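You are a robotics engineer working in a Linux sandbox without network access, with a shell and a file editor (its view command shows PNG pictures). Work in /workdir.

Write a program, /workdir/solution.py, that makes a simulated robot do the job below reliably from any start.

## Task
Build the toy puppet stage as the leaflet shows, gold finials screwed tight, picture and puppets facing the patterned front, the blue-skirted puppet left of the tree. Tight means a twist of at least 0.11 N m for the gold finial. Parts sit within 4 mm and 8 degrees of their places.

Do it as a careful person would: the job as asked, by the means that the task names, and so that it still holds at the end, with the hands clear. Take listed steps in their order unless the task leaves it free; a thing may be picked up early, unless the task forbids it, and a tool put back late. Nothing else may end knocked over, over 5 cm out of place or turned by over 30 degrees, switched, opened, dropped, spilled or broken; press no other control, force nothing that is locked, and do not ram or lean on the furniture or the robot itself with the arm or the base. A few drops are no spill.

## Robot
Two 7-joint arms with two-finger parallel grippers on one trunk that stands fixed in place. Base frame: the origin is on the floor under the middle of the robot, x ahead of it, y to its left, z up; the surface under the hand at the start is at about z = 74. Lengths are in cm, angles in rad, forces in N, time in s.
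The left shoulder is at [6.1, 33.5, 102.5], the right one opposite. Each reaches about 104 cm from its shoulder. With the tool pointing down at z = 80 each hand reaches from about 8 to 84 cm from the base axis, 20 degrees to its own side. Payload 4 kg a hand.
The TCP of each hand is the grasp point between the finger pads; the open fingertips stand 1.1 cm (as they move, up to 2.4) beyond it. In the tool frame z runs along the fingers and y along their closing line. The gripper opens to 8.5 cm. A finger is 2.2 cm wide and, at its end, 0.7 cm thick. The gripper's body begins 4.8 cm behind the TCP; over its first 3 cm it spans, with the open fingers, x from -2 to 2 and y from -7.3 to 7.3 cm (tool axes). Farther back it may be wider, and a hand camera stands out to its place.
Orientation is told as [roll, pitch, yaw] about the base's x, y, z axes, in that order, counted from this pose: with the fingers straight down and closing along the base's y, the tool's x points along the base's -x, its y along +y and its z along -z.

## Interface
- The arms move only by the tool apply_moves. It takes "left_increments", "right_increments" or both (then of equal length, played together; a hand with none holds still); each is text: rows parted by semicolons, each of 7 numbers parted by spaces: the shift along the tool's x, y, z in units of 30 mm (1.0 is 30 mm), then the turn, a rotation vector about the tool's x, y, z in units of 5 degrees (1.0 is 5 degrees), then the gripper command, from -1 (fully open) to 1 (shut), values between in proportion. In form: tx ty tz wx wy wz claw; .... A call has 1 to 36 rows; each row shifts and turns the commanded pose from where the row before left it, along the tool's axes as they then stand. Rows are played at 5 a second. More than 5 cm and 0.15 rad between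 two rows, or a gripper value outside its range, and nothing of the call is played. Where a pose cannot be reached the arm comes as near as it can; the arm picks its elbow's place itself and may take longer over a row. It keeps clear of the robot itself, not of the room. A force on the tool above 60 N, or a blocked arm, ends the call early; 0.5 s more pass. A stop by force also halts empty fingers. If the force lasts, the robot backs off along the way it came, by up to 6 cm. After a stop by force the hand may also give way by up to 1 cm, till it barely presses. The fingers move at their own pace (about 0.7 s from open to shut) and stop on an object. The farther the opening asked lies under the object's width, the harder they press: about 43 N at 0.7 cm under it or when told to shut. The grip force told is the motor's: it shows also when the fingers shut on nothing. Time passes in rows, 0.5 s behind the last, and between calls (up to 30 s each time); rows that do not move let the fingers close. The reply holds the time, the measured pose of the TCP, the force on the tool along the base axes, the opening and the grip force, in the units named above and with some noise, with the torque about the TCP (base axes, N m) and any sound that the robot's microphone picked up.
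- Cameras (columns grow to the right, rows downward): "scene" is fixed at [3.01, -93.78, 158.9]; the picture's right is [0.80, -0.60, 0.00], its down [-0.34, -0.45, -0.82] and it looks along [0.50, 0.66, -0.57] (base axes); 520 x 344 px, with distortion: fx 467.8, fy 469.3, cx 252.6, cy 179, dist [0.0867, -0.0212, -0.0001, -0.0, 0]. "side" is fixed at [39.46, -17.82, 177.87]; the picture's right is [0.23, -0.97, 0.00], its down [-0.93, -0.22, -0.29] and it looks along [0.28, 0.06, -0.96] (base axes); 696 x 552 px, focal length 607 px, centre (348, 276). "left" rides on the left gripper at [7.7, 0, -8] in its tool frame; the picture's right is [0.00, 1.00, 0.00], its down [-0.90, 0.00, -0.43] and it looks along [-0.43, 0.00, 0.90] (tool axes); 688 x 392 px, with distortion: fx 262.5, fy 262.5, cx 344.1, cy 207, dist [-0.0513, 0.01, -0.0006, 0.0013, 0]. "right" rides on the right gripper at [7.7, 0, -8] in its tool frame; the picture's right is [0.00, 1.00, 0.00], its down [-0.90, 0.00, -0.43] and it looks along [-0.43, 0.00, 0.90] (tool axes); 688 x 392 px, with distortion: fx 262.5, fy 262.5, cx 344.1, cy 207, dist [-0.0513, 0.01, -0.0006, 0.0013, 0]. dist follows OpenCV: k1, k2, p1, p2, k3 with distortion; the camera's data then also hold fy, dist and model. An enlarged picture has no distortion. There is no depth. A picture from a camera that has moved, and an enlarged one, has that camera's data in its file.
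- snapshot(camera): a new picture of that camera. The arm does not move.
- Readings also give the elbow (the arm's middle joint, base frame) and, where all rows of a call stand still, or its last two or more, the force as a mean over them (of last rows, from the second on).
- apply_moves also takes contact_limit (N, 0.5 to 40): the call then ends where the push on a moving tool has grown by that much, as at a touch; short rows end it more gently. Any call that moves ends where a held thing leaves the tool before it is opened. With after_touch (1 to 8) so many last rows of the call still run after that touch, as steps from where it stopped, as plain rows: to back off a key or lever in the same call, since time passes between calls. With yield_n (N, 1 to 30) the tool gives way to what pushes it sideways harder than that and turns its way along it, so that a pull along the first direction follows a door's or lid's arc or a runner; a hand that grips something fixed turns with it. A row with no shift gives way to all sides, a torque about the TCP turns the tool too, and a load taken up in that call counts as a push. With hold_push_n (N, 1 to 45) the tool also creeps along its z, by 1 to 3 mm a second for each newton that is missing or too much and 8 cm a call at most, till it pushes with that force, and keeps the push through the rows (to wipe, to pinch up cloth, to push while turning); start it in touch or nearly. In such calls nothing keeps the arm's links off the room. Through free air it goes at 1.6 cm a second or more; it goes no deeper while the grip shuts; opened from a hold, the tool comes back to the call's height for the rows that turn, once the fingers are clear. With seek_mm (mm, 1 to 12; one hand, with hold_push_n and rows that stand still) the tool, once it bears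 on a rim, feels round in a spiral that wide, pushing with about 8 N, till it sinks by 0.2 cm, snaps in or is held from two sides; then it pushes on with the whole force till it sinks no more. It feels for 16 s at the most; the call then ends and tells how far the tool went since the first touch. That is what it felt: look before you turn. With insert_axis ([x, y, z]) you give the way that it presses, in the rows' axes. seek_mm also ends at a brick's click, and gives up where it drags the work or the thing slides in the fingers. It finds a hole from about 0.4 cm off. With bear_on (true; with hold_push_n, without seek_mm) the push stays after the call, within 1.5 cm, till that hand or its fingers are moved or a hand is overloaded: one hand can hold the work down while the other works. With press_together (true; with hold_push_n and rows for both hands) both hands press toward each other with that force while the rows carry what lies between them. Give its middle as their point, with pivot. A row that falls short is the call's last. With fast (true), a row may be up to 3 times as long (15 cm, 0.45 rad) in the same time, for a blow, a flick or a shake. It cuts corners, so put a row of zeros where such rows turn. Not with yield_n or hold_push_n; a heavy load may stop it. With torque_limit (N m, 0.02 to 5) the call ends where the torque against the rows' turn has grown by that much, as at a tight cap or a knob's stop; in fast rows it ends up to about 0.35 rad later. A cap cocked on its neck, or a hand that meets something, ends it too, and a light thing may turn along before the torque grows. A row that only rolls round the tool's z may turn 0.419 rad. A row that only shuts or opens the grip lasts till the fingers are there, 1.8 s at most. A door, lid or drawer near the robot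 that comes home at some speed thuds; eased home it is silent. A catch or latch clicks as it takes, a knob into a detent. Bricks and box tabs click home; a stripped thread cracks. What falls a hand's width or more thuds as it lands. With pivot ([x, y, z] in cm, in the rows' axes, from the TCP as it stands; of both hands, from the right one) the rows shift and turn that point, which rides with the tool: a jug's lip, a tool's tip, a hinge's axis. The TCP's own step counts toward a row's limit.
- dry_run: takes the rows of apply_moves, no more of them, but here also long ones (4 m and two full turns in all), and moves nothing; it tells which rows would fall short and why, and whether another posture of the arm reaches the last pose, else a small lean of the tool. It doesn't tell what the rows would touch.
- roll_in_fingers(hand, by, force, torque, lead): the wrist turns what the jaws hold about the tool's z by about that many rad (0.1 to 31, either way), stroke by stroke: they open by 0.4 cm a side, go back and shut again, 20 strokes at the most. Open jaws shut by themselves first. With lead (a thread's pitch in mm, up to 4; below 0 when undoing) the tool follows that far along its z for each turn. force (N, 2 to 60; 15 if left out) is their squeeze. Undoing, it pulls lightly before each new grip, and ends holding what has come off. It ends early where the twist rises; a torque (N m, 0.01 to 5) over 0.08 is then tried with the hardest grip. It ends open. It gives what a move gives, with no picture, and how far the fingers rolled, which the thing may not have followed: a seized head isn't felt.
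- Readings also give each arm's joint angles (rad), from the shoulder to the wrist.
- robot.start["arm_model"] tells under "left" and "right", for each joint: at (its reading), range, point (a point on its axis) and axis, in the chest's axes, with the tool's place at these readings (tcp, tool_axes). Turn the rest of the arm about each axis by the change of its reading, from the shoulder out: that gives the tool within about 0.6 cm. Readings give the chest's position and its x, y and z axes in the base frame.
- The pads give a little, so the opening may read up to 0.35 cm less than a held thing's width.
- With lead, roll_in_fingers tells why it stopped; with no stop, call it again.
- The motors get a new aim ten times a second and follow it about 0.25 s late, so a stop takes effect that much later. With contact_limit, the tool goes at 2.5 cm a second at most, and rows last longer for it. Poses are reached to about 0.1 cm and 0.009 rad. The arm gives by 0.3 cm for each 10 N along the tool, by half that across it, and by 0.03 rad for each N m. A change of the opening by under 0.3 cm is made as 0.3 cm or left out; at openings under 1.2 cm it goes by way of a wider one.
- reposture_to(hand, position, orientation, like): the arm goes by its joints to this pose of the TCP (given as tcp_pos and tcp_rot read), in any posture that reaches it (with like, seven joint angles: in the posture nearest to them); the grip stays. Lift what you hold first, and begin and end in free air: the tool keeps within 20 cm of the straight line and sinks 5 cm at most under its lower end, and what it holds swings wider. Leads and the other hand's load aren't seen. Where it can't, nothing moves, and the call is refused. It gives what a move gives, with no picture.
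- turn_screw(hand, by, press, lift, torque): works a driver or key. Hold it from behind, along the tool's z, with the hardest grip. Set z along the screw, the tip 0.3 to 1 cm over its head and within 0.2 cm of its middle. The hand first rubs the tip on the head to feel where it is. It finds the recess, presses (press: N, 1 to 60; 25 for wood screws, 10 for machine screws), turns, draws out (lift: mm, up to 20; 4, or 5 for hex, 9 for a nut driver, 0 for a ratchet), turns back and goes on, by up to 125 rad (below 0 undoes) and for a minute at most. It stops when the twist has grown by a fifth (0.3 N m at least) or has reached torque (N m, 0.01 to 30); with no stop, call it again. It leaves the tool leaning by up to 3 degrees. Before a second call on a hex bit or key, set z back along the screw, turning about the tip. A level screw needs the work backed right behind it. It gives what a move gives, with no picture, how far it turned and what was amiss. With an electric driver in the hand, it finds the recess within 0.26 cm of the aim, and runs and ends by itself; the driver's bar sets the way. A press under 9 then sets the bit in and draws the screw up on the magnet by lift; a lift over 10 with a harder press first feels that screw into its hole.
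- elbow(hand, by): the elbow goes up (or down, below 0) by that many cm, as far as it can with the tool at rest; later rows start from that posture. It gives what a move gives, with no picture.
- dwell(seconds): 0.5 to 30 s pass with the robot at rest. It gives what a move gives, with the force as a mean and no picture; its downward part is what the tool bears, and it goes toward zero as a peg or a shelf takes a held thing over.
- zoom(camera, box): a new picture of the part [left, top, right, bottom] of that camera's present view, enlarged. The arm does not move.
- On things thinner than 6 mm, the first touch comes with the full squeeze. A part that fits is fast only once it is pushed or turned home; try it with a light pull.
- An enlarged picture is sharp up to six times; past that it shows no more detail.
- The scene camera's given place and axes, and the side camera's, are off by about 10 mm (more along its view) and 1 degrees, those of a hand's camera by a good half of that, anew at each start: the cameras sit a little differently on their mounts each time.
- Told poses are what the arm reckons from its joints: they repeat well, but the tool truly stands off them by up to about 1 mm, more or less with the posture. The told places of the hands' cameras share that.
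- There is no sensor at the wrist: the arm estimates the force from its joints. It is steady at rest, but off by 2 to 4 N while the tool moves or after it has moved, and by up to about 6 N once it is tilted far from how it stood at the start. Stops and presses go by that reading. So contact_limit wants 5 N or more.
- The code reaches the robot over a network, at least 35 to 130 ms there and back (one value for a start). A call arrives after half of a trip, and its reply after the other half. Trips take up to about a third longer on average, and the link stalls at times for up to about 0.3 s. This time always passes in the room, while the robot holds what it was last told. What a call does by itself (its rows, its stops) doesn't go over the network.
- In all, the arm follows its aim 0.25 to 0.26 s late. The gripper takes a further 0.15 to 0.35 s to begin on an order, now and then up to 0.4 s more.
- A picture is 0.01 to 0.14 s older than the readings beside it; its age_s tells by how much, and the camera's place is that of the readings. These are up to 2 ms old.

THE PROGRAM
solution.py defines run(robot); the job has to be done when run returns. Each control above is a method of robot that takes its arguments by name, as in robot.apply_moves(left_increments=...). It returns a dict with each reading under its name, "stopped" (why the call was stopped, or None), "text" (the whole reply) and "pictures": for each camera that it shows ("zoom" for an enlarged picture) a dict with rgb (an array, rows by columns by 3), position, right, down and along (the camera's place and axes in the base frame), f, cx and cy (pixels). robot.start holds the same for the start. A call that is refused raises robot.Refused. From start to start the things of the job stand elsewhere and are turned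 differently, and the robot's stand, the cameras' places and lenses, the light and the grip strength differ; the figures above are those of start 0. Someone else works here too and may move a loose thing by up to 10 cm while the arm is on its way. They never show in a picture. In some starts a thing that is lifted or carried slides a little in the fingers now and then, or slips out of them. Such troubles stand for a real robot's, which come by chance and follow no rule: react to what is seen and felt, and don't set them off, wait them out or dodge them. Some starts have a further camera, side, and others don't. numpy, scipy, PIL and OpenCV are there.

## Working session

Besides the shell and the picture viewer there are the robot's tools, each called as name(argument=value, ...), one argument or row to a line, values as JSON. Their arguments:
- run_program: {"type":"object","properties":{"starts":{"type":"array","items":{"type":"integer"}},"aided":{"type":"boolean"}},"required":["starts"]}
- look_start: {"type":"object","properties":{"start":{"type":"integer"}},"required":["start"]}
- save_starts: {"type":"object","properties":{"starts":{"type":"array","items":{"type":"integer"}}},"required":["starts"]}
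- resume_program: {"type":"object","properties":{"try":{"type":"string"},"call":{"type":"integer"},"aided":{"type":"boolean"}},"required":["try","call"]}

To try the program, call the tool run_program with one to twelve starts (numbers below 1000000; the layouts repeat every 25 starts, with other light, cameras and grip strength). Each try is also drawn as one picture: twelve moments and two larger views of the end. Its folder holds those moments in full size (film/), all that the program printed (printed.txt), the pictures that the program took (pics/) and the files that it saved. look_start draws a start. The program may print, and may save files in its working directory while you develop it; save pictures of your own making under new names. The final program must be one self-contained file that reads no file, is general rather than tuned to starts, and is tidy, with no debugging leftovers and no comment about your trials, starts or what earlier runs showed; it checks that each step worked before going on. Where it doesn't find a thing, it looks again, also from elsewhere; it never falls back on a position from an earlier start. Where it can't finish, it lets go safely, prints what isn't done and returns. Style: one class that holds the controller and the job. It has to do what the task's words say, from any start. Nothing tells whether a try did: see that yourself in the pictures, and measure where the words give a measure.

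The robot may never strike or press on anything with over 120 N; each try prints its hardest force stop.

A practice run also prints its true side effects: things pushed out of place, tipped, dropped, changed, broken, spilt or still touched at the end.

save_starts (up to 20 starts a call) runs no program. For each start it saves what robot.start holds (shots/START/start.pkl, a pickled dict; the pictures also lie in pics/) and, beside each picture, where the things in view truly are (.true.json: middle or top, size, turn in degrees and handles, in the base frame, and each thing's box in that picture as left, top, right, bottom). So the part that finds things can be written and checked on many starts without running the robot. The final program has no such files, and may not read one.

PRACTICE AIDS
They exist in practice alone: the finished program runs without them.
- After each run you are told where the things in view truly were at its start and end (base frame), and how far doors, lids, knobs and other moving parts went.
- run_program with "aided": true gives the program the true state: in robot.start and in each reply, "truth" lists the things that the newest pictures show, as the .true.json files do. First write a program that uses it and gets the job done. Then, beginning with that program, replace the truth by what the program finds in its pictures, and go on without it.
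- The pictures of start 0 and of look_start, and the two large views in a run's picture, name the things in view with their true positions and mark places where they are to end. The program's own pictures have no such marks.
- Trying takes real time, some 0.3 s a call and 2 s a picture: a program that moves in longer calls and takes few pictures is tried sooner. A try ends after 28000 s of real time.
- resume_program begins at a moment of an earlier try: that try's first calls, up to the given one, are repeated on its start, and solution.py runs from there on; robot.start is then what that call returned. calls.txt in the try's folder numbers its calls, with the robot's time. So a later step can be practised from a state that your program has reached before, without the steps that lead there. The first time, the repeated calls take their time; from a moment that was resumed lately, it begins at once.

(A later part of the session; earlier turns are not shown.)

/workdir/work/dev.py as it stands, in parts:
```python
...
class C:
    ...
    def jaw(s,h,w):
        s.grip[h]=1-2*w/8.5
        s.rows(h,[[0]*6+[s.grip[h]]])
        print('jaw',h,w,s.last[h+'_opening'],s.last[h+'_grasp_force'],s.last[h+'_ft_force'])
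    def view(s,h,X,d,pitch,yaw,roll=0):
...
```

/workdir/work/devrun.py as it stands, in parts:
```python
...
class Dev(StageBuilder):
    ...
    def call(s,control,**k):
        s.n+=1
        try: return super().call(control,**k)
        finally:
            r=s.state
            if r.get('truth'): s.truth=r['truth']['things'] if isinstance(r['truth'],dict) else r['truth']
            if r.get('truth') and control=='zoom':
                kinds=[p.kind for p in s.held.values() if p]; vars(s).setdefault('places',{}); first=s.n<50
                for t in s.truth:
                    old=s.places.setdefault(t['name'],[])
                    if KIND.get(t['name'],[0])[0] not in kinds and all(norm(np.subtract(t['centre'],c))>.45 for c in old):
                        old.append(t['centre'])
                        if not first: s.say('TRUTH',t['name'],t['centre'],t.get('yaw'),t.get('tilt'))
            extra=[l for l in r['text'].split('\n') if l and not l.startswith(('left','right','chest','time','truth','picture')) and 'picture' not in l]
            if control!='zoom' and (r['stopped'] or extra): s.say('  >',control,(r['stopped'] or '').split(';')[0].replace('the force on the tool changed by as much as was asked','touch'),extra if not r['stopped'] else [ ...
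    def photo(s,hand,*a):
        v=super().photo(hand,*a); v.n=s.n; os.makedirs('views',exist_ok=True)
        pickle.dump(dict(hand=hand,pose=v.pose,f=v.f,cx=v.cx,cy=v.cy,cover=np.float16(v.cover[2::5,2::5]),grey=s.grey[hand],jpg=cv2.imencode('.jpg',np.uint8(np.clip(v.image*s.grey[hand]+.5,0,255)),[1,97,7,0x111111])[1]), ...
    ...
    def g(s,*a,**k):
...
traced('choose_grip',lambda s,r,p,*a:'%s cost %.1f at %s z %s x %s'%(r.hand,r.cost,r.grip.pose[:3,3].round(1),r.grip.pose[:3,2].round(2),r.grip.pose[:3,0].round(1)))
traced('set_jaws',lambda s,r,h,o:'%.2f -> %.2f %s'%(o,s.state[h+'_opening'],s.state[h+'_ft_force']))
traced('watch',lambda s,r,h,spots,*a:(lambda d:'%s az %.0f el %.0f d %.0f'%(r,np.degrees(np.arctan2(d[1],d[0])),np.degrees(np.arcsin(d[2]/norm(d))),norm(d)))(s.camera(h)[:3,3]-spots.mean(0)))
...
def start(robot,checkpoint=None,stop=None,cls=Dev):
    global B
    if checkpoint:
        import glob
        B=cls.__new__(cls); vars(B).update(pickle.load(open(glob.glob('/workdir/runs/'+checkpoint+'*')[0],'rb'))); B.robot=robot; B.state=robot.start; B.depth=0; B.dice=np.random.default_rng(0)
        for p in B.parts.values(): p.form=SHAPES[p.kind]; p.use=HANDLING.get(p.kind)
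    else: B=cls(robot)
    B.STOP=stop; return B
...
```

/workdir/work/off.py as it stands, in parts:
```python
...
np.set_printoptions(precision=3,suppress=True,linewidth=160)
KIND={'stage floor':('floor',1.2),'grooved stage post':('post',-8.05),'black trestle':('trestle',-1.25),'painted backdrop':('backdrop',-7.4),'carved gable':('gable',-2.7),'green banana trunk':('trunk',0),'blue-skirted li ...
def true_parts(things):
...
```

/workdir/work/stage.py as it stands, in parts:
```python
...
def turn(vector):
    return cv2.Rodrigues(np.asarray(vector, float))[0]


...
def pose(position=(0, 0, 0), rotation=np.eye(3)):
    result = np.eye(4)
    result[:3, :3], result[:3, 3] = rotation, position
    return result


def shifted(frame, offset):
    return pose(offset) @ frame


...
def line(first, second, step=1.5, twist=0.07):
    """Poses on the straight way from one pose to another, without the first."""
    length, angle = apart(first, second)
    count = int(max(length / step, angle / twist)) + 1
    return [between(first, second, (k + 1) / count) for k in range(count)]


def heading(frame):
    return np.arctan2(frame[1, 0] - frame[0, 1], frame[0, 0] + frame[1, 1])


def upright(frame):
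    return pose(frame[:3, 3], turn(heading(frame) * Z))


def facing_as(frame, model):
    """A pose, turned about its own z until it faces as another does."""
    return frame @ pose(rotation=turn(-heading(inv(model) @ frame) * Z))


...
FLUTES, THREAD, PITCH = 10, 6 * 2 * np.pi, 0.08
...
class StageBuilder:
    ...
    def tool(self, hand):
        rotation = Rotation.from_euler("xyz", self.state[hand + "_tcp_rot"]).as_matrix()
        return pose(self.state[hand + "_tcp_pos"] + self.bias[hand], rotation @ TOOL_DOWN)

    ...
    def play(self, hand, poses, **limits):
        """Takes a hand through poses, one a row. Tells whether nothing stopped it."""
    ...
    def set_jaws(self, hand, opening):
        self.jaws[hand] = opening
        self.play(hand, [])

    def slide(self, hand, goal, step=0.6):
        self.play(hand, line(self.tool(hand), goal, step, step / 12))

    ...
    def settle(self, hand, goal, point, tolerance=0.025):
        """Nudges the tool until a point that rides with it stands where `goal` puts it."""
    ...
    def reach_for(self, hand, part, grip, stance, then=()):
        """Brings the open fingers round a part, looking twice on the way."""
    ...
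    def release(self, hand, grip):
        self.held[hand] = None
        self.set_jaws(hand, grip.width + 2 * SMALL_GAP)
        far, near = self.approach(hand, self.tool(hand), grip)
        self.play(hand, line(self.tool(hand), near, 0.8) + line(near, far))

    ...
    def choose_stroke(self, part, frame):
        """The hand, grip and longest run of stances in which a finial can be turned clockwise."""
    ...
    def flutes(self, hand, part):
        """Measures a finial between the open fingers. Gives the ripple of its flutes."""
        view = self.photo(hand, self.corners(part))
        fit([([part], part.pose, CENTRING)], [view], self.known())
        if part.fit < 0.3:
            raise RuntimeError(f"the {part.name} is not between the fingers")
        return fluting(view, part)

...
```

```bash
cd /workdir/work; cat tight.py; for r in 419 423; do awk '/screw left finial/{f=1} /install right trestle/{f=0} f' ../runs/040_start$r/log.txt | grep -E "choose_stroke|set_jaws|stroke|flutes left|flutes right|TRUTH|>" | grep -v "fit/" | (head -3; echo ...; tail -16) | cut -c1-170; done; grep -h choose_stroke ../runs/040_*/log.txt | cut -c12-
```

```text
import re,sys,glob
for d in sorted(glob.glob('/workdir/runs/%s_start*'%sys.argv[1])):
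    L=open(d+'/log.txt').read().split('\n'); out=[]
    for name in('right finial','left finial'):
        ys=[(int(m.group(1)),float(m.group(2)),float(m.group(3))) for l in L if 'flutes' in l and name in l for m in [re.search(r'turned (-?\d+).*TRUE z ([\d.]+) yaw (-?[\d.]+)',l)] if m]
        if ys: out.append('%s set %.0f: '%(name[0],ys[0][2])+' '.join('%d/%.0f'%(t,(y-ys[0][2]+180)%360-180) for t,z,y in ys if t>-30)+' z%.1f'%ys[-1][1])
    print(d[-7:],' | '.join(out))
520  744.5    choose_stroke left finial left n 16 z [ 0.5   0.   -0.87]
546  784.0    flutes left left finial turned -2160 phase -12.1 coh 0.20 TRUE z 94.9 yaw -51.0
547  786.1     set_jaws left 2.10 -> 2.56 [0.3, -0.2, 0.0]
...
643  988.7     set_jaws left 3.50 -> 3.52 [0.5, -0.9, -1.3]
644  992.7    stroke left left finial sq 0.40 angle 120 force [-1.2, -0.2, -1.6]
645  992.7    flutes left left finial turned -10 phase 12.3 coh 0.80 TRUE z 94.5 yaw -46.0
647  996.0     set_jaws left 2.10 -> 2.52 [-1.2, -1.6, -1.3]
649  998.6     set_jaws left 3.50 -> 3.52 [-0.6, -0.7, -0.7]
650 1000.2    stroke left left finial sq 0.40 angle 24 force [-0.3, -0.8, -0.8]
651 1000.2    flutes left left finial turned 14 phase 17.4 coh 0.86 TRUE z 94.5 yaw -64.0
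652 1002.3     set_jaws left 2.10 -> 2.52 [-0.2, -0.7, -0.7]
654 1004.7     set_jaws left 3.50 -> 3.52 [-0.2, -0.8, -1.5]
655 1006.3    stroke left left finial sq 0.40 angle 24 force [-0.3, -1.7, -0.6]
656 1006.3     TRUTH gold finial [73.7, 0.6, 94.4] -70.0 0
656 1006.3    flutes left left finial turned 31 phase 6.0 coh 0.96 TRUE z 94.4 yaw -70.0
657 1008.1     set_jaws left 1.75 -> 2.52 [-0.3, -1.8, -0.6]
659 1010.8     set_jaws left 3.50 -> 3.52 [-0.6, -1.6, -0.7]
660 1012.4    stroke left left finial sq 0.75 angle 24 force [-0.5, -2.2, -1.7]
661 1013.6     set_jaws left 3.90 -> 3.93 [-0.6, -2.2, -1.8]
491  693.2    choose_stroke left finial left n 16 z [ 0.5   0.   -0.87]
501  707.3    flutes left left finial turned -2160 phase 10.3 coh 0.49 TRUE z 94.9 yaw -129.0
503  709.6     set_jaws left 2.10 -> 2.51 [-0.9, 1.0, -0.5]
...
   choose_stroke right finial right n 31 z [ 0.  0. -1.]
   choose_stroke left finial left n 16 z [ 0.5   0.   -0.87]
   choose_stroke right finial right n 31 z [ 0.  0. -1.]
   choose_stroke left finial left n 16 z [ 0.5   0.   -0.87]
   choose_stroke right finial right n 31 z [ 0.  0. -1.]
   choose_stroke left finial left n 16 z [ 0.5   0.   -0.87]
   choose_stroke right finial right n 31 z [ 0.  0. -1.]
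   choose_stroke left finial left n 16 z [ 0.5   0.   -0.87]
   choose_stroke right finial right n 31 z [ 0.  0. -1.]
   choose_stroke left finial left n 16 z [ 0.5   0.   -0.87]
   choose_stroke right finial right n 31 z [ 0.  0. -1.]
   choose_stroke left finial left n 16 z [ 0.5   0.   -0.87]
   choose_stroke right finial right n 31 z [ 0.  0. -1.]
   choose_stroke left finial left n 16 z [ 0.5   0.   -0.87]
   choose_stroke right finial right n 31 z [ 0.  0. -1.]
   choose_stroke left finial left n 16 z [ 0.5   0.   -0.87]
   choose_stroke right finial right n 31 z [ 0.  0. -1.]
   choose_stroke left finial left n 16 z [ 0.5   0.   -0.87]
   choose_stroke right finial right n 31 z [ 0.  0. -1.]
   choose_stroke left finial left n 16 z [ 0.5   0.   -0.87]
   choose_stroke right finial right n 31 z [ 0.  0. -1.]
   choose_stroke left finial left n 16 z [ 0.5   0.   -0.87]
```

```bash
cd /workdir; ls runs/040_start419/c*screw*; cat > work/x_torque.py <<'EOF'
from devrun import *
def probe(robot,ck,name,plan):
    b=start(robot,checkpoint=ck); part=b.parts[name]; floor=b.parts['floor']
    hand,grip,stances=b.choose_stroke(part,upright(floor.pose@part.seat))
    part.pose=upright(facing_as(part.pose,floor.pose@part.seat)); part.pose[2,3]=(floor.pose@part.seat)[2,3]; part.turned=THREAD
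    b.jaws[hand]=3.5; b.flutes(hand,part)
    def yaws():
        b.photo(hand); T=b.truth
        f=[t for t in T if t['name']=='gold finial' and norm(np.subtract(t['centre'],part.pose[:3,3]))<3]
        p=[t for t in T if t['name']=='grooved stage post' and norm(np.subtract(t['centre'][:2],part.pose[:2,3]))<3]
        return [t['yaw'] for t in f+p]
    def tell(tag,pic=True):
        r=b.state; print(tag,'open',r[hand+'_opening'],'grip',r[hand+'_grasp_force'],'F',r[hand+'_ft_force'],'T',r[hand+'_torque'],'tool yaw %.1f'%np.degrees(heading(b.tool(hand)@inv(grip.pose))),yaws() if pic else '')
    for squeeze,steps in plan:
        tools=list(part.pose@stances[:steps+1]@grip.pose)
        b.settle(hand,tools[0],part.pose[:3,3],0.07); tell('start',False)
        b.set_jaws(hand,max(2.5-squeeze,0)); tell('squeeze %.2f'%squeeze,False)
        for t in tools[1:]:
            b.play(hand,[t,t,t]); tell('  step')
        b.set_jaws(hand,3.5); tell('open'); b.play(hand,tools[::-1]); b.flutes(hand,part)
EOF
cat > solution.py <<'EOF'
import sys; sys.path.insert(0,'/workdir/work')
from x_torque import *
def run(robot):
    probe(robot,'040_start419/c520_screw','left finial',[(0.4,3),(0.75,4),(2.5,4)])
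EOF
```

```text
runs/040_start419/c379_screw_right_finial.pkl
runs/040_start419/c520_screw_left_finial.pkl
```

resume_program(
  try="040_start419",
  call=656,
  aided=true,
)

```text
start 419: the program ran to its end; ended at 1044 s after 41 calls; force stops 0; side effects: none; picture: runs/041_start419/film.png
truly, at the start (base frame, cm): stage floor middle [67.5, -11.0, 75.2], turned -99.0 degrees; grooved stage post middle [85.3, 18.7, 84.2], turned -128.0 degrees; black trestle middle [77.5, 24.9, 77.4], turned -128.0 degrees; grooved stage post middle [79.1, 10.8, 84.2], turned 52.0 degrees; black trestle middle [71.3, 17.0, 77.4], turned -128.0 degrees; painted backdrop middle [68.2, -43.7, 81.8], turned -95.0 degrees; carved gable middle [57.1, 0.3, 76.7], turned -111.0 degrees; green banana trunk middle [47.3, -30.9, 75.4], turned -106.0 degrees; blue-skirted little puppet middle [56.9, -50.7, 79.7], turned -95.0 degrees; leaf-shaped tree middle [58.3, -33.8, 80.0], turned -95.0 degrees; red-faced little puppet middle [57.5, -42.2, 79.7], turned -95.0 degrees; gold finial middle [64.3, 29.0, 75.5], turned -73.0 degrees; gold finial middle [56.4, 23.2, 75.5], turned -91.0 degrees; figure holder middle [62.2, -43.1, 75.1], turned -95.0 degrees
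truly, at the end (base frame, cm): stage floor middle [67.6, -11.0, 75.2], turned -99.0 degrees; grooved stage post middle [73.7, 0.5, 84.5], turned -103.0 degrees; black trestle middle [77.5, 24.9, 77.4], turned -128.0 degrees; grooved stage post middle [69.6, -24.1, 84.5], turned 77.0 degrees; black trestle middle [71.3, 17.0, 77.4], turned -128.0 degrees; painted backdrop middle [71.7, -11.8, 83.8], turned -99.0 degrees; carved gable middle [71.6, -11.8, 94.1], turned -99.0 degrees; green banana trunk middle [47.3, -30.9, 75.4], turned -106.0 degrees; blue-skirted little puppet middle [56.9, -50.7, 79.7], turned -95.0 degrees; leaf-shaped tree middle [58.3, -33.8, 80.0], turned -95.0 degrees; red-faced little puppet middle [57.5, -42.2, 79.7], turned -95.0 degrees; gold finial middle [73.7, 0.6, 94.5], turned -75.0 degrees; gold finial middle [69.5, -24.2, 94.4], turned 121.0 degrees; stage leaflet middle [93.1, -12.7, 87.3], turned -95.0 degrees; post holder middle [77.9, 18.2, 75.1], turned -128.0 degrees; figure holder middle [62.2, -43.1, 75.1], turned -95.0 degrees
truly, parts that move: desk fan vanes turns from 0 (shut) to 180 (open) degrees: 0 at the start, 0 to 0 on the way, 0 at the end
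start open 3.52 grip 0.0 F [-0.5, -1.6, -0.8] T [0.25, -0.08, 0.3] tool yaw 35.0 
squeeze 0.40 open 2.52 grip 19.6 F [-1.1, -1.6, -0.3] T [0.34, -0.03, 0.33] tool yaw 35.1 
  step open 2.52 grip 19.7 F [0.0, 0.2, -0.1] T [0.35, 0.09, 0.3] tool yaw 27.5 [-70.0, -103.0]
  step open 2.56 grip 19.9 F [-0.4, -0.6, -0.5] T [0.14, 0.01, 0.34] tool yaw 19.3 [-70.0, -103.0]
  step open 2.52 grip 19.6 F [-1.1, -0.3, -0.7] T [-0.03, -0.24, 0.19] tool yaw 10.9 [-70.0, -103.0]
open open 3.52 grip 0.1 F [-0.7, -0.5, -1.0] T [0.0, -0.22, 0.19] tool yaw 10.9 [-70.0, -103.0]
start open 3.52 grip 0.1 F [-1.5, -1.3, -0.3] T [0.19, 0.08, 0.16] tool yaw 35.5 
squeeze 0.75 open 2.52 grip 20.3 F [-1.4, -1.0, -0.2] T [0.17, 0.07, 0.1] tool yaw 35.5 
  step open 2.52 grip 20.4 F [-0.2, 0.8, -1.3] T [0.07, -0.22, 0.2] tool yaw 27.3 [-70.0, -103.0]
  step open 2.56 grip 20.6 F [-0.2, -0.9, -1.6] T [0.3, -0.09, 0.4] tool yaw 19.1 [-71.0, -103.0]
  step open 2.52 grip 20.6 F [0.2, -0.4, -0.8] T [0.13, 0.09, 0.18] tool yaw 11.3 [-71.0, -103.0]
  step open 2.52 grip 20.7 F [-0.6, -0.7, -1.6] T [0.14, -0.09, 0.43] tool yaw 2.9 [-71.0, -103.0]
open open 3.52 grip 0.1 F [0.2, -1.1, -1.2] T [0.16, 0.08, 0.32] tool yaw 2.9 [-71.0, -103.0]
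start open 3.52 grip 0.0 F [-1.3, -0.8, -0.2] T [0.11, -0.19, 0.05] tool yaw 35.2 
squeeze 2.50 open 2.56 grip 20.4 F [-1.5, -0.5, -0.7] T [0.12, -0.24, 0.05] tool yaw 35.2 
  step open 2.52 grip 21.1 F [-0.1, -2.1, -3.3] T [0.27, -0.05, 0.43] tool yaw 27.5 [-71.0, -103.0]
  step open 2.56 grip 20.8 F [0.4, -1.4, -2.2] T [0.0, 0.05, 0.32] tool yaw 19.4 [-74.0, -103.0]
  step open 2.56 grip 20.7 F [-0.2, -1.1, 0.2] T [0.25, 0.04, 0.28] tool yaw 11.1 [-75.0, -103.0]
  step open 2.52 grip 21.3 F [0.6, 1.6, 0.8] T [-0.01, -0.14, 0.34] tool yaw 3.2 [-75.0, -103.0]
open open 3.52 grip 0.0 F [0.2, -1.3, -0.7] T [0.02, 0.08, 0.13] tool yaw 3.0 [-75.0, -103.0]
```

```bash
cd /workdir; cat > work/x_torque.py <<'EOF'
from devrun import *
def probe(robot,ck,name,plan,dw=12):
    b=start(robot,checkpoint=ck); part=b.parts[name]; floor=b.parts['floor']
    hand,grip,stances=b.choose_stroke(part,upright(floor.pose@part.seat))
    part.pose=upright(facing_as(part.pose,floor.pose@part.seat)); part.pose[2,3]=(floor.pose@part.seat)[2,3]; part.turned=THREAD
    b.jaws[hand]=3.5; b.flutes(hand,part); grip0=grip
    def yaws():
        b.photo(hand); T=b.truth
        f=[t for t in T if t['name']=='gold finial' and norm(np.subtract(t['centre'],part.pose[:3,3]))<3]
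        p=[t for t in T if t['name']=='grooved stage post' and norm(np.subtract(t['centre'][:2],part.pose[:2,3]))<3]
        return [t['yaw'] for t in f+p]
    def mean():
        r=b.call('dwell',seconds=dw); return np.array(r[hand+'_torque']),np.array(r[hand+'_ft_force'])
    for e in plan:
        sq,steps,first,tilt,dz=e
        across=grip0.pose[:3,1]; t0=np.arccos(-grip0.pose[2,2]); sgn=np.sign(np.cross(-Z,grip0.pose[:3,2])@across) or 1
        cand=[g for g in part.use.grips if g.pose[:3,1]@across>.9 and abs(np.arccos(-g.pose[2,2])-np.radians(tilt))<.02 and g.pose[:2,2]@grip0.pose[:2,2]>=-1e-6]
        G=shifted(cand[0].pose,dz*Z)
        tools=list(part.pose@stances[first:first+steps+1]@G)
        b.slide(hand,tools[0]); b.settle(hand,tools[0],part.pose[:3,3],0.07)
        b.set_jaws(hand,max(2.5-sq,0)); g=b.state[hand+'_grasp_force'],b.state[hand+'_opening']
        b.play(hand,tools[1:]); T1,F1=mean()
        b.set_jaws(hand,3.5); T2,F2=mean()
        print(e,'grip',g,'dT',(T1-T2).round(2),'dF',(F1-F2).round(1),'T open',T2,yaws())
        b.play(hand,tools[::-1]); b.flutes(hand,part)
EOF
cat > solution.py <<'EOF'
import sys; sys.path.insert(0,'/workdir/work')
from x_torque import *
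def run(robot):
    probe(robot,'040_start419/c520_screw','left finial',[(2.5,3,0,30,0),(2.5,3,0,30,0),(2.5,3,6,30,0),(2.5,3,6,30,-.15),(2.5,3,6,15,0),(2.5,3,6,15,0),(2.5,5,5,15,-.15),(2.5,5,5,15,.2)])
EOF
```

```text
(no output)
```

resume_program(
  try="040_start419",
  call=656,
  aided=true,
)

```text
start 419: the program ran to its end; ended at 1269 s after 73 calls; force stops 0; side effects: none; picture: runs/042_start419/film.png
truly, at the start (base frame, cm): stage floor middle [67.5, -11.0, 75.2], turned -99.0 degrees; grooved stage post middle [85.3, 18.7, 84.2], turned -128.0 degrees; black trestle middle [77.5, 24.9, 77.4], turned -128.0 degrees; grooved stage post middle [79.1, 10.8, 84.2], turned 52.0 degrees; black trestle middle [71.3, 17.0, 77.4], turned -128.0 degrees; painted backdrop middle [68.2, -43.7, 81.8], turned -95.0 degrees; carved gable middle [57.1, 0.3, 76.7], turned -111.0 degrees; green banana trunk middle [47.3, -30.9, 75.4], turned -106.0 degrees; blue-skirted little puppet middle [56.9, -50.7, 79.7], turned -95.0 degrees; leaf-shaped tree middle [58.3, -33.8, 80.0], turned -95.0 degrees; red-faced little puppet middle [57.5, -42.2, 79.7], turned -95.0 degrees; gold finial middle [64.3, 29.0, 75.5], turned -73.0 degrees; gold finial middle [56.4, 23.2, 75.5], turned -91.0 degrees; figure holder middle [62.2, -43.1, 75.1], turned -95.0 degrees
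truly, at the end (base frame, cm): stage floor middle [67.7, -11.3, 75.2], turned -100.0 degrees; grooved stage post middle [74.0, 0.3, 84.5], turned -104.0 degrees; black trestle middle [77.5, 24.9, 77.4], turned -128.0 degrees; grooved stage post middle [69.6, -24.3, 84.5], turned 76.0 degrees; black trestle middle [71.3, 17.0, 77.4], turned -128.0 degrees; painted backdrop middle [71.8, -12.0, 83.8], turned -100.0 degrees; carved gable middle [71.7, -12.0, 94.1], turned -100.0 degrees; green banana trunk middle [47.3, -30.9, 75.4], turned -106.0 degrees; blue-skirted little puppet middle [56.9, -50.7, 79.7], turned -95.0 degrees; leaf-shaped tree middle [58.3, -33.8, 80.0], turned -95.0 degrees; red-faced little puppet middle [57.5, -42.2, 79.7], turned -95.0 degrees; gold finial middle [74.0, 0.3, 94.5], turned -77.0 degrees; gold finial middle [69.5, -24.4, 94.4], turned 120.0 degrees; stage leaflet middle [93.1, -12.7, 87.3], turned -95.0 degrees; post holder middle [77.9, 18.2, 75.1], turned -128.0 degrees; figure holder middle [62.2, -43.1, 75.1], turned -95.0 degrees
(2.5, 3, 0, 30, 0) grip (20.9, 2.52) dT [ 0.02  0.   -0.02] dF [0.  0.7 0.1] T open [ 0.33 -0.1   0.13] [-71.0, -103.0]
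(2.5, 3, 0, 30, 0) grip (20.5, 2.56) dT [ 0.    0.   -0.02] dF [-0.5  0.4 -0.1] T open [ 0.13 -0.06  0.19] [-73.0, -103.0]
(2.5, 3, 6, 30, 0) grip (21.1, 2.52) dT [-0.02  0.01  0.02] dF [ 0.   0.1 -0.1] T open [-0.3  -0.09  0.06] [-74.0, -103.0]
(2.5, 3, 6, 30, -0.15) grip (20.4, 2.52) dT [ 0.14 -0.24  0.  ] dF [-0.5  2.2  1.2] T open [-0.17 -0.06  0.01] [-74.0, -104.0]
(2.5, 3, 6, 15, 0) grip (20.9, 2.52) dT [-0.04 -0.26  0.02] dF [-0.6 -0.8 -1.2] T open [0.13 0.12 0.17] [-75.0, -104.0]
(2.5, 3, 6, 15, 0) grip (20.8, 2.56) dT [0.2  0.01 0.16] dF [0.3 0.2 0.8] T open [-0.05 -0.13 -0.06] [-76.0, -104.0]
(2.5, 5, 5, 15, -0.15) grip (20.7, 2.56) dT [0.04 0.02 0.03] dF [0.5 0.1 0.1] T open [-0.14 -0.04 -0.02] [-77.0, -104.0]
(2.5, 5, 5, 15, 0.2) grip (21.1, 2.56) dT [ 0.03  0.2  -0.03] dF [1.4 2.5 2.3] T open [-0.11  0.01  0.19] [-77.0, -104.0]
```

```bash
cd /workdir/runs; grep -il "twist\|roll_in" */printed.txt */log.txt */solution.py 2>/dev/null | grep -v "03[3-9]_\|04._" | head -20; for f in $(grep -il "twist\|N m" 0[012]*/printed.txt 2>/dev/null | head -8); do echo == $f; grep -i "twist\|N m" $f | head -12 | cut -c1-260; done
```

```text
014_start0/printed.txt
021_start3/printed.txt
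022_start3/log.txt
023_start3/log.txt
024_start3/log.txt
012_start0/solution.py
013_start0/solution.py
014_start0/solution.py
022_start3/solution.py
023_start3/solution.py
024_start3/solution.py
027_start6/solution.py
028_start6/solution.py
029_start6/solution.py
== 014_start0/printed.txt
ROLL 34 299.6 [69.71, -24.0, 95.37] [-0.003, 0.002, 2.309] [0.8, -0.6, 0.2] [-0.15, 0.26, -0.04] 3.77 -0.922 ['time: 299.6', 'fingers rolled: 5.166', 'strokes: 4', 'stopped: the twist at the wrist rose to the torque asked for']
== 021_start3/printed.txt
310  439.5    twist right -0.099 force [-0.6, -0.4, -1.4] torque [0.27, 0.02, -0.1] open 2.52 grip 19.6
312  441.8    twist right -0.119 force [-1.3, 0.0, -0.2] torque [0.16, -0.12, -0.12] open 3.48 grip 0.0
316  458.7    twist right 0.099 force [-1.2, -0.3, -1.5] torque [0.13, -0.16, 0.1] open 2.57 grip 19.8
318  461.1    twist right 0.110 force [0.1, 1.0, -2.3] torque [-0.05, 0.04, 0.11] open 3.53 grip 0.0
322  477.6    twist right -0.128 force [-1.6, -1.5, -1.5] torque [0.23, -0.13, -0.13] open 2.52 grip 19.7
324  480.0    twist right -0.138 force [-1.5, -1.6, -1.6] torque [0.25, -0.14, -0.14] open 3.53 grip 0.2
328  496.3    twist right -0.100 force [-1.4, -0.3, -2.0] torque [-0.06, 0.05, -0.1] open 2.57 grip 19.4
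330  498.7    twist right -0.150 force [-1.2, 0.3, -2.1] torque [-0.03, -0.17, -0.15] open 3.53 grip 0.0
334  511.8    twist right 0.030 force [-0.5, -0.2, 1.1] torque [0.01, -0.11, 0.03] open 2.52 grip 18.7
336  514.2    twist right 0.030 force [-0.4, 0.1, 1.0] torque [0.01, -0.1, 0.03] open 3.53 grip 0.0
340  526.5    twist right -0.120 force [-1.7, 0.0, -0.4] torque [0.07, -0.12, -0.12] open 2.52 grip 19.3
342  528.9    twist right -0.120 force [-1.5, -0.4, -0.4] torque [0.05, -0.13, -0.12] open 3.53 grip 0.1
```

```bash
cd /workdir/runs; for r in 022_start3 023_start3 024_start3; do echo == $r; grep -i "twist\|roll\|TRUE" $r/log.txt | tail -14 | cut -c1-240; done; for r in 027_start6 028_start6 029_start6; do echo == $r; head -30 $r/printed.txt | cut -c1-220; done; cat 029_start6/solution.py | head -40
```

```text
== 022_start3
376  639.6  twist right 0.069 force [-3.2, 0.2, -1.7] torque [0.14, -0.31, 0.07] open 2.52 grip 19.5
378  642.7  twist right -0.001 force [-1.8, -0.3, -0.5] torque [0.06, -0.15, 0.0] open 3.53 grip 0.0
382  648.9  twist right -0.140 force [-1.6, -0.7, -0.2] torque [0.12, -0.09, -0.14] open 2.52 grip 19.1
384  651.2  twist right -0.220 force [-1.5, -0.4, -0.3] torque [0.13, -0.09, -0.22] open 3.53 grip 0.0
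388  657.8  twist right -0.041 force [-1.2, -0.5, -1.0] torque [-0.07, -0.11, -0.04] open 2.52 grip 18.6
390  660.1  twist right -0.091 force [-1.0, 0.0, -1.1] torque [-0.07, -0.12, -0.09] open 3.53 grip 0.1
394  666.3  twist right -0.021 force [-1.2, 0.9, -0.2] torque [-0.05, -0.19, -0.02] open 2.52 grip 18.7
396  668.6  twist right -0.071 force [-1.5, 0.5, -0.3] torque [-0.04, -0.19, -0.07] open 3.53 grip 0.1
400  674.9  twist right 0.000 force [-0.1, 0.6, -2.1] torque [0.25, 0.15, 0.0] open 2.52 grip 23.4
402  677.3  twist right -0.070 force [-0.1, -0.6, -2.4] torque [0.21, 0.09, -0.07] open 3.53 grip 0.1
406  683.4  twist right 0.010 force [-0.7, -0.1, 0.9] torque [0.32, 0.0, 0.01] open 2.57 grip 24.3
408  685.7  twist right -0.100 force [-0.7, -0.4, 0.7] torque [0.15, -0.06, -0.1] open 3.53 grip 0.0
412  692.4  twist right -0.010 force [-0.2, -0.3, -0.5] torque [0.08, 0.02, -0.01] open 2.57 grip 24.7
414  694.7  twist right -0.110 force [-0.1, -0.3, -0.5] torque [0.06, 0.02, -0.11] open 3.53 grip 0.2
== 023_start3
344  766.2  twist right -0.030 force [-1.2, 0.3, 1.1] torque [-0.02, -0.19, -0.03] open 2.52 grip 31.6
346  768.5  twist right -0.140 force [-1.4, 0.5, 0.7] torque [-0.05, -0.17, -0.14] open 3.48 grip 0.1
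350  776.3  twist right -0.071 force [-1.1, 0.5, -0.5] torque [0.23, 0.03, -0.07] open 2.52 grip 39.5
352  779.5  twist right -0.180 force [-0.1, -1.0, -0.9] torque [0.25, 0.1, -0.18] open 3.48 grip 0.1
356  786.6  twist right 0.020 force [-1.0, -0.2, 2.0] torque [0.17, -0.12, 0.02] open 2.57 grip 39.8
358  789.0  twist right -0.150 force [-0.8, 0.8, 0.1] torque [-0.07, -0.19, -0.15] open 3.48 grip 0.1
362  795.7  twist right -0.031 force [-1.1, -2.5, -0.9] torque [-0.05, 0.06, -0.03] open 2.52 grip 32.7
364  798.1  twist right -0.150 force [-0.5, 0.3, -0.7] torque [-0.03, -0.14, -0.15] open 3.53 grip 0.1
368  805.2  twist right -0.120 force [0.1, 0.0, -1.5] torque [0.06, -0.02, -0.12] open 1.51 grip 0.0
370  807.5  twist right -0.120 force [-0.1, 0.0, -1.5] torque [0.07, -0.02, -0.12] open 3.53 grip 0.2
374  813.8  twist right -0.100 force [-1.3, -3.8, -1.0] torque [0.14, -0.19, -0.1] open 1.37 grip 1.0
376  816.1  twist right -0.130 force [-1.3, 0.9, -0.5] torque [-0.07, -0.25, -0.13] open 3.48 grip 0.0
380  822.5  twist right -0.171 force [-0.8, -0.1, -0.3] torque [-0.41, -0.08, -0.17] open 0.00 grip 32.7
382  825.0  twist right -0.160 force [-0.9, -1.3, -0.7] torque [0.24, -0.12, -0.16] open 3.48 grip 0.1
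== 024_start3
302  609.3    > roll_in_fingers the twist at the wrist rose to the torque asked for ['fingers rolled: 0.017', 'strokes: 2']
305  621.9    > roll_in_fingers the twist at the wrist rose to the torque asked for ['fingers rolled: 0.035', 'strokes: 2']
308  633.7    > roll_in_fingers the twist at the wrist rose to the torque asked for ['fingers rolled: 0.035', 'strokes: 2']
311  646.1    > roll_in_fingers the twist at the wrist rose to the torque asked for ['fingers rolled: 0.035', 'strokes: 2']
314  658.8    > roll_in_fingers the twist at the wrist rose to the torque asked for ['fingers rolled: 0.035', 'strokes: 2']
317  671.2    > roll_in_fingers the twist at the wrist rose to the torque asked for ['fingers rolled: 0.035', 'strokes: 2']
320  683.0    > roll_in_fingers the twist at the wrist rose to the torque asked for ['fingers rolled: 0.035', 'strokes: 2']
323  695.5    > roll_in_fingers the twist at the wrist rose to the torque asked for ['fingers rolled: 0.035', 'strokes: 2']
326  708.2    > roll_in_fingers the twist at the wrist rose to the torque asked for ['fingers rolled: 0.035', 'strokes: 2']
== 027_start6
563 Refused('row 1 steps farther than a row can; nothing moved')
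== 028_start6
527 Refused('row 1 steps farther than a row can; nothing moved')
== 029_start6
import sys; sys.path.insert(0,'/workdir/work')
from devrun import *
def run(robot):
    b=start(robot,checkpoint='026_start6/c459')
    def job():
        part=b.parts['left finial']; low=pose(-part.use.short*Z)
        hand,grip,stances=b.choose_stroke(part,upright(part.pose)@low)
        b.reach_for(hand,part,grip,low@stances[0],part.pose@low@stances@grip.pose)
        tools=list(upright(part.pose)@low@stances@grip.pose); data=[]
        def tell(tag,h=hand):
            b.photo(h,b.corners(part))
            T=[t for t in b.truth if t['name']=='gold finial' and t['centre'][1]>-10]
            b.say('FINIAL',tag,[(t['centre'],t['yaw'],t['foot_top_z'][0]) for t in T]); return T[0] if T else None
        def read(tag,k,j):
            s=b.state; data.append((tag,k,j,b.tool(hand),np.array(s[hand+'_ft_force']),np.array(s[hand+'_torque']),s[hand+'_opening'],b.joints(hand),part.pose)); pickle.dump(data,open('data.pkl','wb'))
        tell('start'); tell('start',OTHER[hand])
        for k in range(17):
            b.set_jaws(hand,2.5-LIGHT); b.play(hand,tools[1:]); b.set_jaws(hand,3.5); b.play(hand,tools[-2::-1])
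        tell('17')
        fine=[t for a,c in zip(tools,tools[1:]) for t in line(a,c,twist=.05)]
        for j,t in enumerate(fine[:24]): b.play(hand,[t]); read('open',0,j)
        b.play(hand,fine[22::-1]+tools[:1])
        b.set_jaws(hand,2.5-FIRM); read('shut',1,0)
        for j,t in enumerate(fine[:24]): b.play(hand,[t]); read('held',1,j)
        b.set_jaws(hand,3.5); read('opened',1,j); b.play(hand,fine[22::-1]+tools[:1]); tell('1')
        b.set_jaws(hand,2.5-FIRM); read('shut',2,0)
        for j,t in enumerate(fine):
            b.play(hand,[t]); read('held',2,j)
            if j>=15 and j%2:
                T=tell('step %d'%j)
                if norm(np.subtract(T['centre'][:2],(73.7,.6)))>.35: break
        b.set_jaws(hand,3.5); read('opened',2,j); tell('end'); tell('end',OTHER[hand]); b.photo(OTHER[hand])
    guarded(job)
```

```bash
cd /workdir/runs; cat 014_start0/printed.txt | cut -c1-250 | tail -30; echo; cat 014_start0/solution.py | tail -30 | cut -c1-200; echo; grep -v "fit/\|trial/" 024_start3/log.txt | cut -c1-200 | sed -n 1,70p
```

```text
 sh right [ 0.    0.   -0.15] -> [69.83, -24.1, 95.44] [-0.002, 0.004, 0.342]  [0.0, -1.2, 0.4] 3.8 []
ROLL 34 299.6 [69.71, -24.0, 95.37] [-0.003, 0.002, 2.309] [0.8, -0.6, 0.2] [-0.15, 0.26, -0.04] 3.77 -0.922 ['time: 299.6', 'fingers rolled: 5.166', 'strokes: 4', 'stopped: the twist at the wrist rose to the torque asked for']
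   T stage floor [67.5, -11.0, 75.2] -99.0 0 [74.0, 76.4]
   T gold finial [54.9, 29.1, 75.5] -133.0 0 [74.0, 76.9]
   T gold finial [69.6, -24.1, 94.4] -104.0 0 [93.0, 95.9]

import sys,os,time; sys.path.insert(0,'/workdir/work')
from dev import *
def run(robot):
    c=C(robot); S=fl(4.2,-12.5,17.8); t0=time.time()
    def rep(r): c.last=r; print('ROLL',round(time.time()-t0),r['time'],r['right_tcp_pos'],r['right_tcp_rot'],r['right_ft_force'],r['right_torque'],r['right_opening'],r['right_joint angles'][6],extra(c
    c.grip['right']=1-2*3.8/8.5
    for i in range(3):
        c.sh('right',[0,0,-.15])
        rep(robot.roll_in_fingers(hand='right',by=25,force=15,torque=.16,lead=0.8))
        c.tr('finial','floor')
        if len(extra(c))>3: break
    c.zoom('left',S+[0,0,-.5],6,'o1'); 

301  597.2  [(' floor', [67.6, -11.0, 75.2], -99.0), ('e post', [69.7, -24.0, 84.4], 77.0), ('finial', [69.7, -24.1, 94.4], -105.0), (' floor', [67.6, -11.0, 75.2], -99.0), ('e post', [69.7, -24.0, 84
302  609.3    > roll_in_fingers the twist at the wrist rose to the torque asked for ['fingers rolled: 0.017', 'strokes: 2']
302  609.3  0.03
304  609.3  [(' floor', [67.6, -11.0, 75.2], -99.0), ('e post', [69.7, -24.0, 84.4], 77.0), ('finial', [69.7, -24.1, 94.4], -108.0), (' floor', [67.6, -11.0, 75.2], -99.0), ('e post', [69.7, -24.0, 84
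305  621.9    > roll_in_fingers the twist at the wrist rose to the torque asked for ['fingers rolled: 0.035', 'strokes: 2']
305  621.9  0.05
307  621.9  [(' floor', [67.6, -11.0, 75.2], -99.0), ('e post', [69.7, -24.0, 84.4], 77.0), ('finial', [69.7, -24.1, 94.4], -112.0), (' floor', [67.6, -11.0, 75.2], -99.0), ('e post', [69.7, -24.0, 84
308  633.7    > roll_in_fingers the twist at the wrist rose to the torque asked for ['fingers rolled: 0.035', 'strokes: 2']
308  633.7  0.08
310  633.7  [(' floor', [67.6, -11.0, 75.2], -99.0), ('e post', [69.7, -24.0, 84.4], 77.0), ('finial', [69.7, -24.1, 94.4], -119.0), (' floor', [67.6, -11.0, 75.2], -99.0), ('e post', [69.7, -24.0, 84
311  646.1    > roll_in_fingers the twist at the wrist rose to the torque asked for ['fingers rolled: 0.035', 'strokes: 2']
311  646.1  0.11
313  646.1  [(' floor', [67.6, -11.0, 75.2], -99.0), ('e post', [69.7, -24.0, 84.4], 77.0), ('finial', [69.7, -24.1, 94.4], -126.0), (' floor', [67.6, -11.0, 75.2], -99.0), ('e post', [69.7, -24.0, 84
314  658.8    > roll_in_fingers the twist at the wrist rose to the torque asked for ['fingers rolled: 0.035', 'strokes: 2']
314  658.8  0.11
316  658.8  [(' floor', [67.6, -11.0, 75.2], -99.0), ('e post', [69.7, -24.0, 84.4], 77.0), ('finial', [69.7, -24.1, 94.4], -132.0), (' floor', [67.6, -11.0, 75.2], -99.0), ('e post', [69.7, -24.0, 84
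317  671.2    > roll_in_fingers the twist at the wrist rose to the torque asked for ['fingers rolled: 0.035', 'strokes: 2']
317  671.2  0.14
319  671.2  [(' floor', [67.6, -11.0, 75.2], -99.0), ('e post', [69.7, -24.0, 84.4], 77.0), ('finial', [69.7, -24.1, 94.4], -139.0), (' floor', [67.6, -11.0, 75.2], -99.0), ('e post', [69.7, -24.0, 84
320  683.0    > roll_in_fingers the twist at the wrist rose to the torque asked for ['fingers rolled: 0.035', 'strokes: 2']
320  683.0  0.17
322  683.0  [(' floor', [67.5, -11.0, 75.2], -99.0), ('e post', [69.7, -24.0, 84.4], 77.0), ('finial', [69.7, -24.1, 94.4], -145.0), (' floor', [67.5, -11.0, 75.2], -99.0), ('e post', [69.7, -24.0, 84
323  695.5    > roll_in_fingers the twist at the wrist rose to the torque asked for ['fingers rolled: 0.035', 'strokes: 2']
323  695.5  0.2
325  695.5  [(' floor', [67.5, -11.0, 75.2], -99.0), ('e post', [69.7, -24.0, 84.4], 77.0), ('finial', [69.7, -24.1, 94.4], -154.0), (' floor', [67.5, -11.0, 75.2], -99.0), ('e post', [69.7, -24.0, 84
326  708.2    > roll_in_fingers the twist at the wrist rose to the torque asked for ['fingers rolled: 0.035', 'strokes: 2']
326  708.2  0.25
328  708.2  [(' floor', [67.5, -11.0, 75.2], -99.0), ('e post', [69.7, -24.0, 84.4], 77.0), ('finial', [69.7, -24.1, 94.4], -162.0), (' floor', [67.5, -11.0, 75.2], -99.0), ('e post', [69.7, -24.0, 84
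328  708.2  end: cpu 1 s, real 182 s, mem 90 MB
```

```bash
cd /workdir/runs; grep FINIAL 029_start6/log.txt | cut -c1-150; python - <<'EOF'
import pickle,numpy as np,sys
sys.path.insert(0,'/workdir/work')
from stage import *
np.set_printoptions(precision=2,suppress=True,linewidth=200)
D=pickle.load(open('029_start6/data.pkl','rb'))
rows={}
for tag,k,j,T,F,M,op,q,P in D:
    # torque about finial axis
    m=M+np.cross((T[:3,3]-P[:3,3])/100,F)
    rows.setdefault((tag,k),[]).append(m[2])
for k,v in rows.items(): print(k,np.array(v))
EOF
```

```text
469  700.5  FINIAL start [([73.8, 0.6, 94.9], -7.0, 93.5)]
470  700.5  FINIAL start [([73.8, 0.6, 94.9], -7.0, 93.5)]
539  876.6  FINIAL 17 [([73.7, 0.6, 94.5], 114.0, 93.0)]
592  943.3  FINIAL 1 [([73.7, 0.6, 94.5], 50.0, 93.0)]
610  962.5  FINIAL step 15 [([73.6, 0.6, 94.5], 7.0, 93.0)]
613  964.7  FINIAL step 17 [([73.7, 0.6, 94.5], 2.0, 93.0)]
616  966.9  FINIAL step 19 [([73.7, 0.6, 94.5], -3.0, 93.1)]
619  969.1  FINIAL step 21 [([73.7, 0.5, 94.5], -8.0, 93.1)]
622  971.2  FINIAL step 23 [([73.6, 0.6, 94.5], -14.0, 93.1)]
625  973.5  FINIAL step 25 [([73.7, 0.5, 94.5], -19.0, 93.1)]
628  975.6  FINIAL step 27 [([73.6, 0.6, 94.5], -24.0, 93.0)]
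631  977.9  FINIAL step 29 [([73.7, 0.6, 94.5], -30.0, 93.0)]
634  980.0  FINIAL step 31 [([73.7, 0.5, 94.5], -35.0, 93.0)]
637  982.2  FINIAL step 33 [([73.7, 0.5, 94.5], -40.0, 93.0)]
640  984.4  FINIAL step 35 [([73.6, 0.5, 94.5], -45.0, 93.0)]
643  986.5  FINIAL step 37 [([73.7, 0.6, 94.5], -50.0, 93.0)]
646  988.7  FINIAL step 39 [([73.7, 0.5, 94.6], -55.0, 93.1)]
649  991.6  FINIAL step 41 [([73.6, 0.5, 94.5], -55.0, 93.0)]
652  993.8  FINIAL step 43 [([73.8, 0.5, 94.5], -56.0, 93.0)]
655  996.1  FINIAL end [([74.0, 0.4, 94.5], -56.0, 93.0)]
656  996.1  FINIAL end [([74.0, 0.4, 94.5], -56.0, 93.0)]
('open', 0) [0.26 0.34 0.21 0.17 0.33 0.28 0.2  0.22 0.08 0.13 0.14 0.21 0.21 0.2  0.19 0.11 0.18 0.16 0.04 0.21 0.14 0.27 0.09 0.08]
('shut', 1) [0.29]
('held', 1) [0.21 0.28 0.17 0.27 0.26 0.23 0.19 0.37 0.27 0.15 0.28 0.19 0.19 0.36 0.26 0.23 0.19 0.19 0.16 0.23 0.24 0.19 0.15 0.18]
('opened', 1) [-0.01]
('shut', 2) [0.22]
('held', 2) [0.22 0.29 0.13 0.25 0.09 0.38 0.19 0.13 0.25 0.29 0.28 0.21 0.31 0.19 0.23 0.37 0.22 0.29 0.2  0.27 0.46 0.41 0.28 0.36 0.43 0.4  0.19 0.42 0.27 0.4  0.42 0.15 0.3  0.32 0.36 0.41 0.4  0.35 0.3
 0.3  0.38 0.38 0.26 0.34 0.33]
('opened', 2) [0.2]
```

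```bash
cd /workdir; cat >> work/x_torque.py <<'EOF'
def limits(robot,ck,name,Ls,first_hand=None):
    b=start(robot,checkpoint=ck); floor=b.parts['floor']
    if first_hand:
        b.jaws[first_hand]=3.9; b.release(first_hand,HANDLING['finial'].grips[0])
    part=b.parts[name]
    hand,grip,stances=b.choose_stroke(part,upright(floor.pose@part.seat))
    part.pose=upright(facing_as(part.pose,floor.pose@part.seat)); part.pose[2,3]=(floor.pose@part.seat)[2,3]; part.turned=THREAD
    mid=stances[len(stances)//2]; mid[2,3]=0
    b.reach_for(hand,part,grip,mid); part.pose=upright(part.pose); b.flutes(hand,part)
    at=lambda deg:part.pose@mid@pose(rotation=turn(np.radians(deg)*Z))@grip.pose
    def yaws():
        b.photo(hand); T=b.truth
        return [t['yaw'] for t in T if t['name']=='gold finial' and norm(np.subtract(t['centre'],part.pose[:3,3]))<3]
    now=lambda:np.degrees(heading(inv(part.pose@mid)@b.tool(hand)@inv(grip.pose)))
    print('start',yaws())
    for L in Ls:
        b.settle(hand,at(0),part.pose[:3,3],0.07); b.set_jaws(hand,1.7)
        b.play(hand,[at(d) for d in np.arange(8,73,8)]); y0=yaws(); b.play(hand,[at(d) for d in (68,64,60,56)])
        ok=b.play(hand,[at(54-2*k) for k in range(35)],torque_limit=L)
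        a=now(); print('L',L,'back',y0,'stopped' if not ok else 'through','tool %.1f'%a,yaws(),b.state['stopped'],b.state[hand+'_torque'],b.state[hand+'_grasp_force'])
        b.set_jaws(hand,3.5); b.play(hand,line(b.tool(hand),at(0),twist=.13))
        if a>5:
            b.play(hand,line(b.tool(hand),at(a),twist=.13)); b.set_jaws(hand,1.7); b.play(hand,line(b.tool(hand),at(0),twist=.1)); b.set_jaws(hand,3.5)
EOF
cat > solution.py <<'EOF'
import sys; sys.path.insert(0,'/workdir/work')
from x_torque import *
def run(robot):
    limits(robot,'040_start419/c520_screw','right finial',[0.05,0.08,0.11,0.14,0.17,0.2,0.25,0.08,0.11,0.14],'left')
EOF
```

```text
(no output)
```

resume_program(
  try="040_start419",
  call=656,
  aided=true,
)

```text
start 419: the program ran to its end; ended at 1218 s after 130 calls; force stops 0; side effects: none; picture: runs/043_start419/film.png
truly, at the start (base frame, cm): stage floor middle [67.5, -11.0, 75.2], turned -99.0 degrees; grooved stage post middle [85.3, 18.7, 84.2], turned -128.0 degrees; black trestle middle [77.5, 24.9, 77.4], turned -128.0 degrees; grooved stage post middle [79.1, 10.8, 84.2], turned 52.0 degrees; black trestle middle [71.3, 17.0, 77.4], turned -128.0 degrees; painted backdrop middle [68.2, -43.7, 81.8], turned -95.0 degrees; carved gable middle [57.1, 0.3, 76.7], turned -111.0 degrees; green banana trunk middle [47.3, -30.9, 75.4], turned -106.0 degrees; blue-skirted little puppet middle [56.9, -50.7, 79.7], turned -95.0 degrees; leaf-shaped tree middle [58.3, -33.8, 80.0], turned -95.0 degrees; red-faced little puppet middle [57.5, -42.2, 79.7], turned -95.0 degrees; gold finial middle [64.3, 29.0, 75.5], turned -73.0 degrees; gold finial middle [56.4, 23.2, 75.5], turned -91.0 degrees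; figure holder middle [62.2, -43.1, 75.1], turned -95.0 degrees
truly, at the end (base frame, cm): stage floor middle [67.6, -11.0, 75.2], turned -99.0 degrees; grooved stage post middle [73.8, 0.6, 84.4], turned -103.0 degrees; black trestle middle [77.5, 24.9, 77.4], turned -128.0 degrees; grooved stage post middle [69.7, -24.0, 84.4], turned 81.0 degrees; black trestle middle [71.3, 17.0, 77.4], turned -128.0 degrees; painted backdrop middle [71.8, -11.7, 83.8], turned -99.0 degrees; carved gable middle [71.8, -11.6, 94.1], turned -99.0 degrees; green banana trunk middle [47.3, -30.9, 75.4], turned -106.0 degrees; blue-skirted little puppet middle [56.9, -50.7, 79.7], turned -95.0 degrees; leaf-shaped tree middle [58.3, -33.8, 80.0], turned -95.0 degrees; red-faced little puppet middle [57.5, -42.2, 79.7], turned -95.0 degrees; gold finial middle [73.8, 0.7, 94.4], turned -69.0 degrees; gold finial middle [69.7, -24.1, 94.4], turned 128.0 degrees; stage leaflet middle [93.1, -12.7, 87.3], turned -95.0 degrees; figure holder middle [62.2, -43.1, 75.1], turned -95.0 degrees; green paint tin middle [96.6, -50.2, 76.5], turned -99.0 degrees
start [121.0]
L 0.05 back [121.0] stopped tool 55.6 [121.0] None [0.0, -0.06, -0.09] 20.5
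L 0.08 back [124.0] stopped tool 55.3 [124.0] None [0.06, -0.15, -0.04] 21.1
L 0.11 back [165.0] stopped tool 51.0 [151.0] None [0.22, -0.34, -0.15] 20.2
L 0.14 back [-172.0] stopped tool 32.8 [153.0] None [-0.07, -0.23, 0.2] 20.7
L 0.17 back [-171.0] stopped tool 52.1 [170.0] None [0.06, -0.24, 0.1] 20.4
L 0.2 back [-171.0] through tool -14.1 [130.0] None [0.25, -0.24, 0.17] 21.0
L 0.25 back [-172.0] stopped tool 21.4 [145.0] None [0.23, -0.23, -0.05] 19.9
L 0.08 back [-171.0] stopped tool 8.5 [131.0] None [0.33, -0.19, -0.11] 21.0
L 0.11 back [-171.0] stopped tool 49.0 [169.0] None [0.02, -0.31, 0.16] 20.4
L 0.14 back [-171.0] stopped tool 44.7 [162.0] None [-0.12, -0.23, -0.04] 20.3
```

```bash
cd /workdir; cat >> work/x_torque.py <<'EOF'
def push(robot,ck):
    b=start(robot,checkpoint=ck); floor=b.parts['floor']
    for name in('left finial','right finial'):
        part=b.parts[name]
        hand,grip,stances=b.choose_stroke(part,upright(floor.pose@part.seat))
        part.pose=upright(facing_as(part.pose,floor.pose@part.seat)); part.pose[2,3]=(floor.pose@part.seat)[2,3]; part.turned=THREAD
        mid=stances[0 if hand=='left' else len(stances)//2]; mid[2,3]=0; b.jaws[hand]=3.5
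        if hand=='right': b.reach_for(hand,part,grip,mid); part.pose=upright(part.pose)
        b.flutes(hand,part); base=part.pose@mid@grip.pose
        for rep in range(2):
            b.slide(hand,shifted(base,.65*Z),.2); b.set_jaws(hand,1.7); s=b.state; z0=b.tool(hand)[2,3]; print(name,'shut',s[hand+'_opening'],s[hand+'_grasp_force'],s[hand+'_ft_force'])
            row='%.4f %.4f %.4f 0 0 0 %.4f'%(*(base[:3,:3].T@(-.15*Z)/3),1-2*1.7/WIDEST)
            for k in range(8):
                s=b.call('apply_moves',**{hand+'_increments':row}); print('  ',k,'dz %.2f'%(b.tool(hand)[2,3]-z0),s[hand+'_ft_force'],s[hand+'_opening'],s['stopped'])
                if b.tool(hand)[2,3]-z0<-.75 or s[hand+'_ft_force'][2]>35: break
            s=b.call('dwell',seconds=2); print('   dwell dz %.2f'%(b.tool(hand)[2,3]-z0),s[hand+'_ft_force'])
            b.set_jaws(hand,3.5); print('   open dz %.2f'%(b.tool(hand)[2,3]-z0),b.state[hand+'_ft_force'])
        b.release(hand,grip)
EOF
cat > solution.py <<'EOF'
import sys; sys.path.insert(0,'/workdir/work')
from x_torque import *
def run(robot):
    push(robot,'040_start419/c520_screw')
EOF
```

```text
(no output)
```

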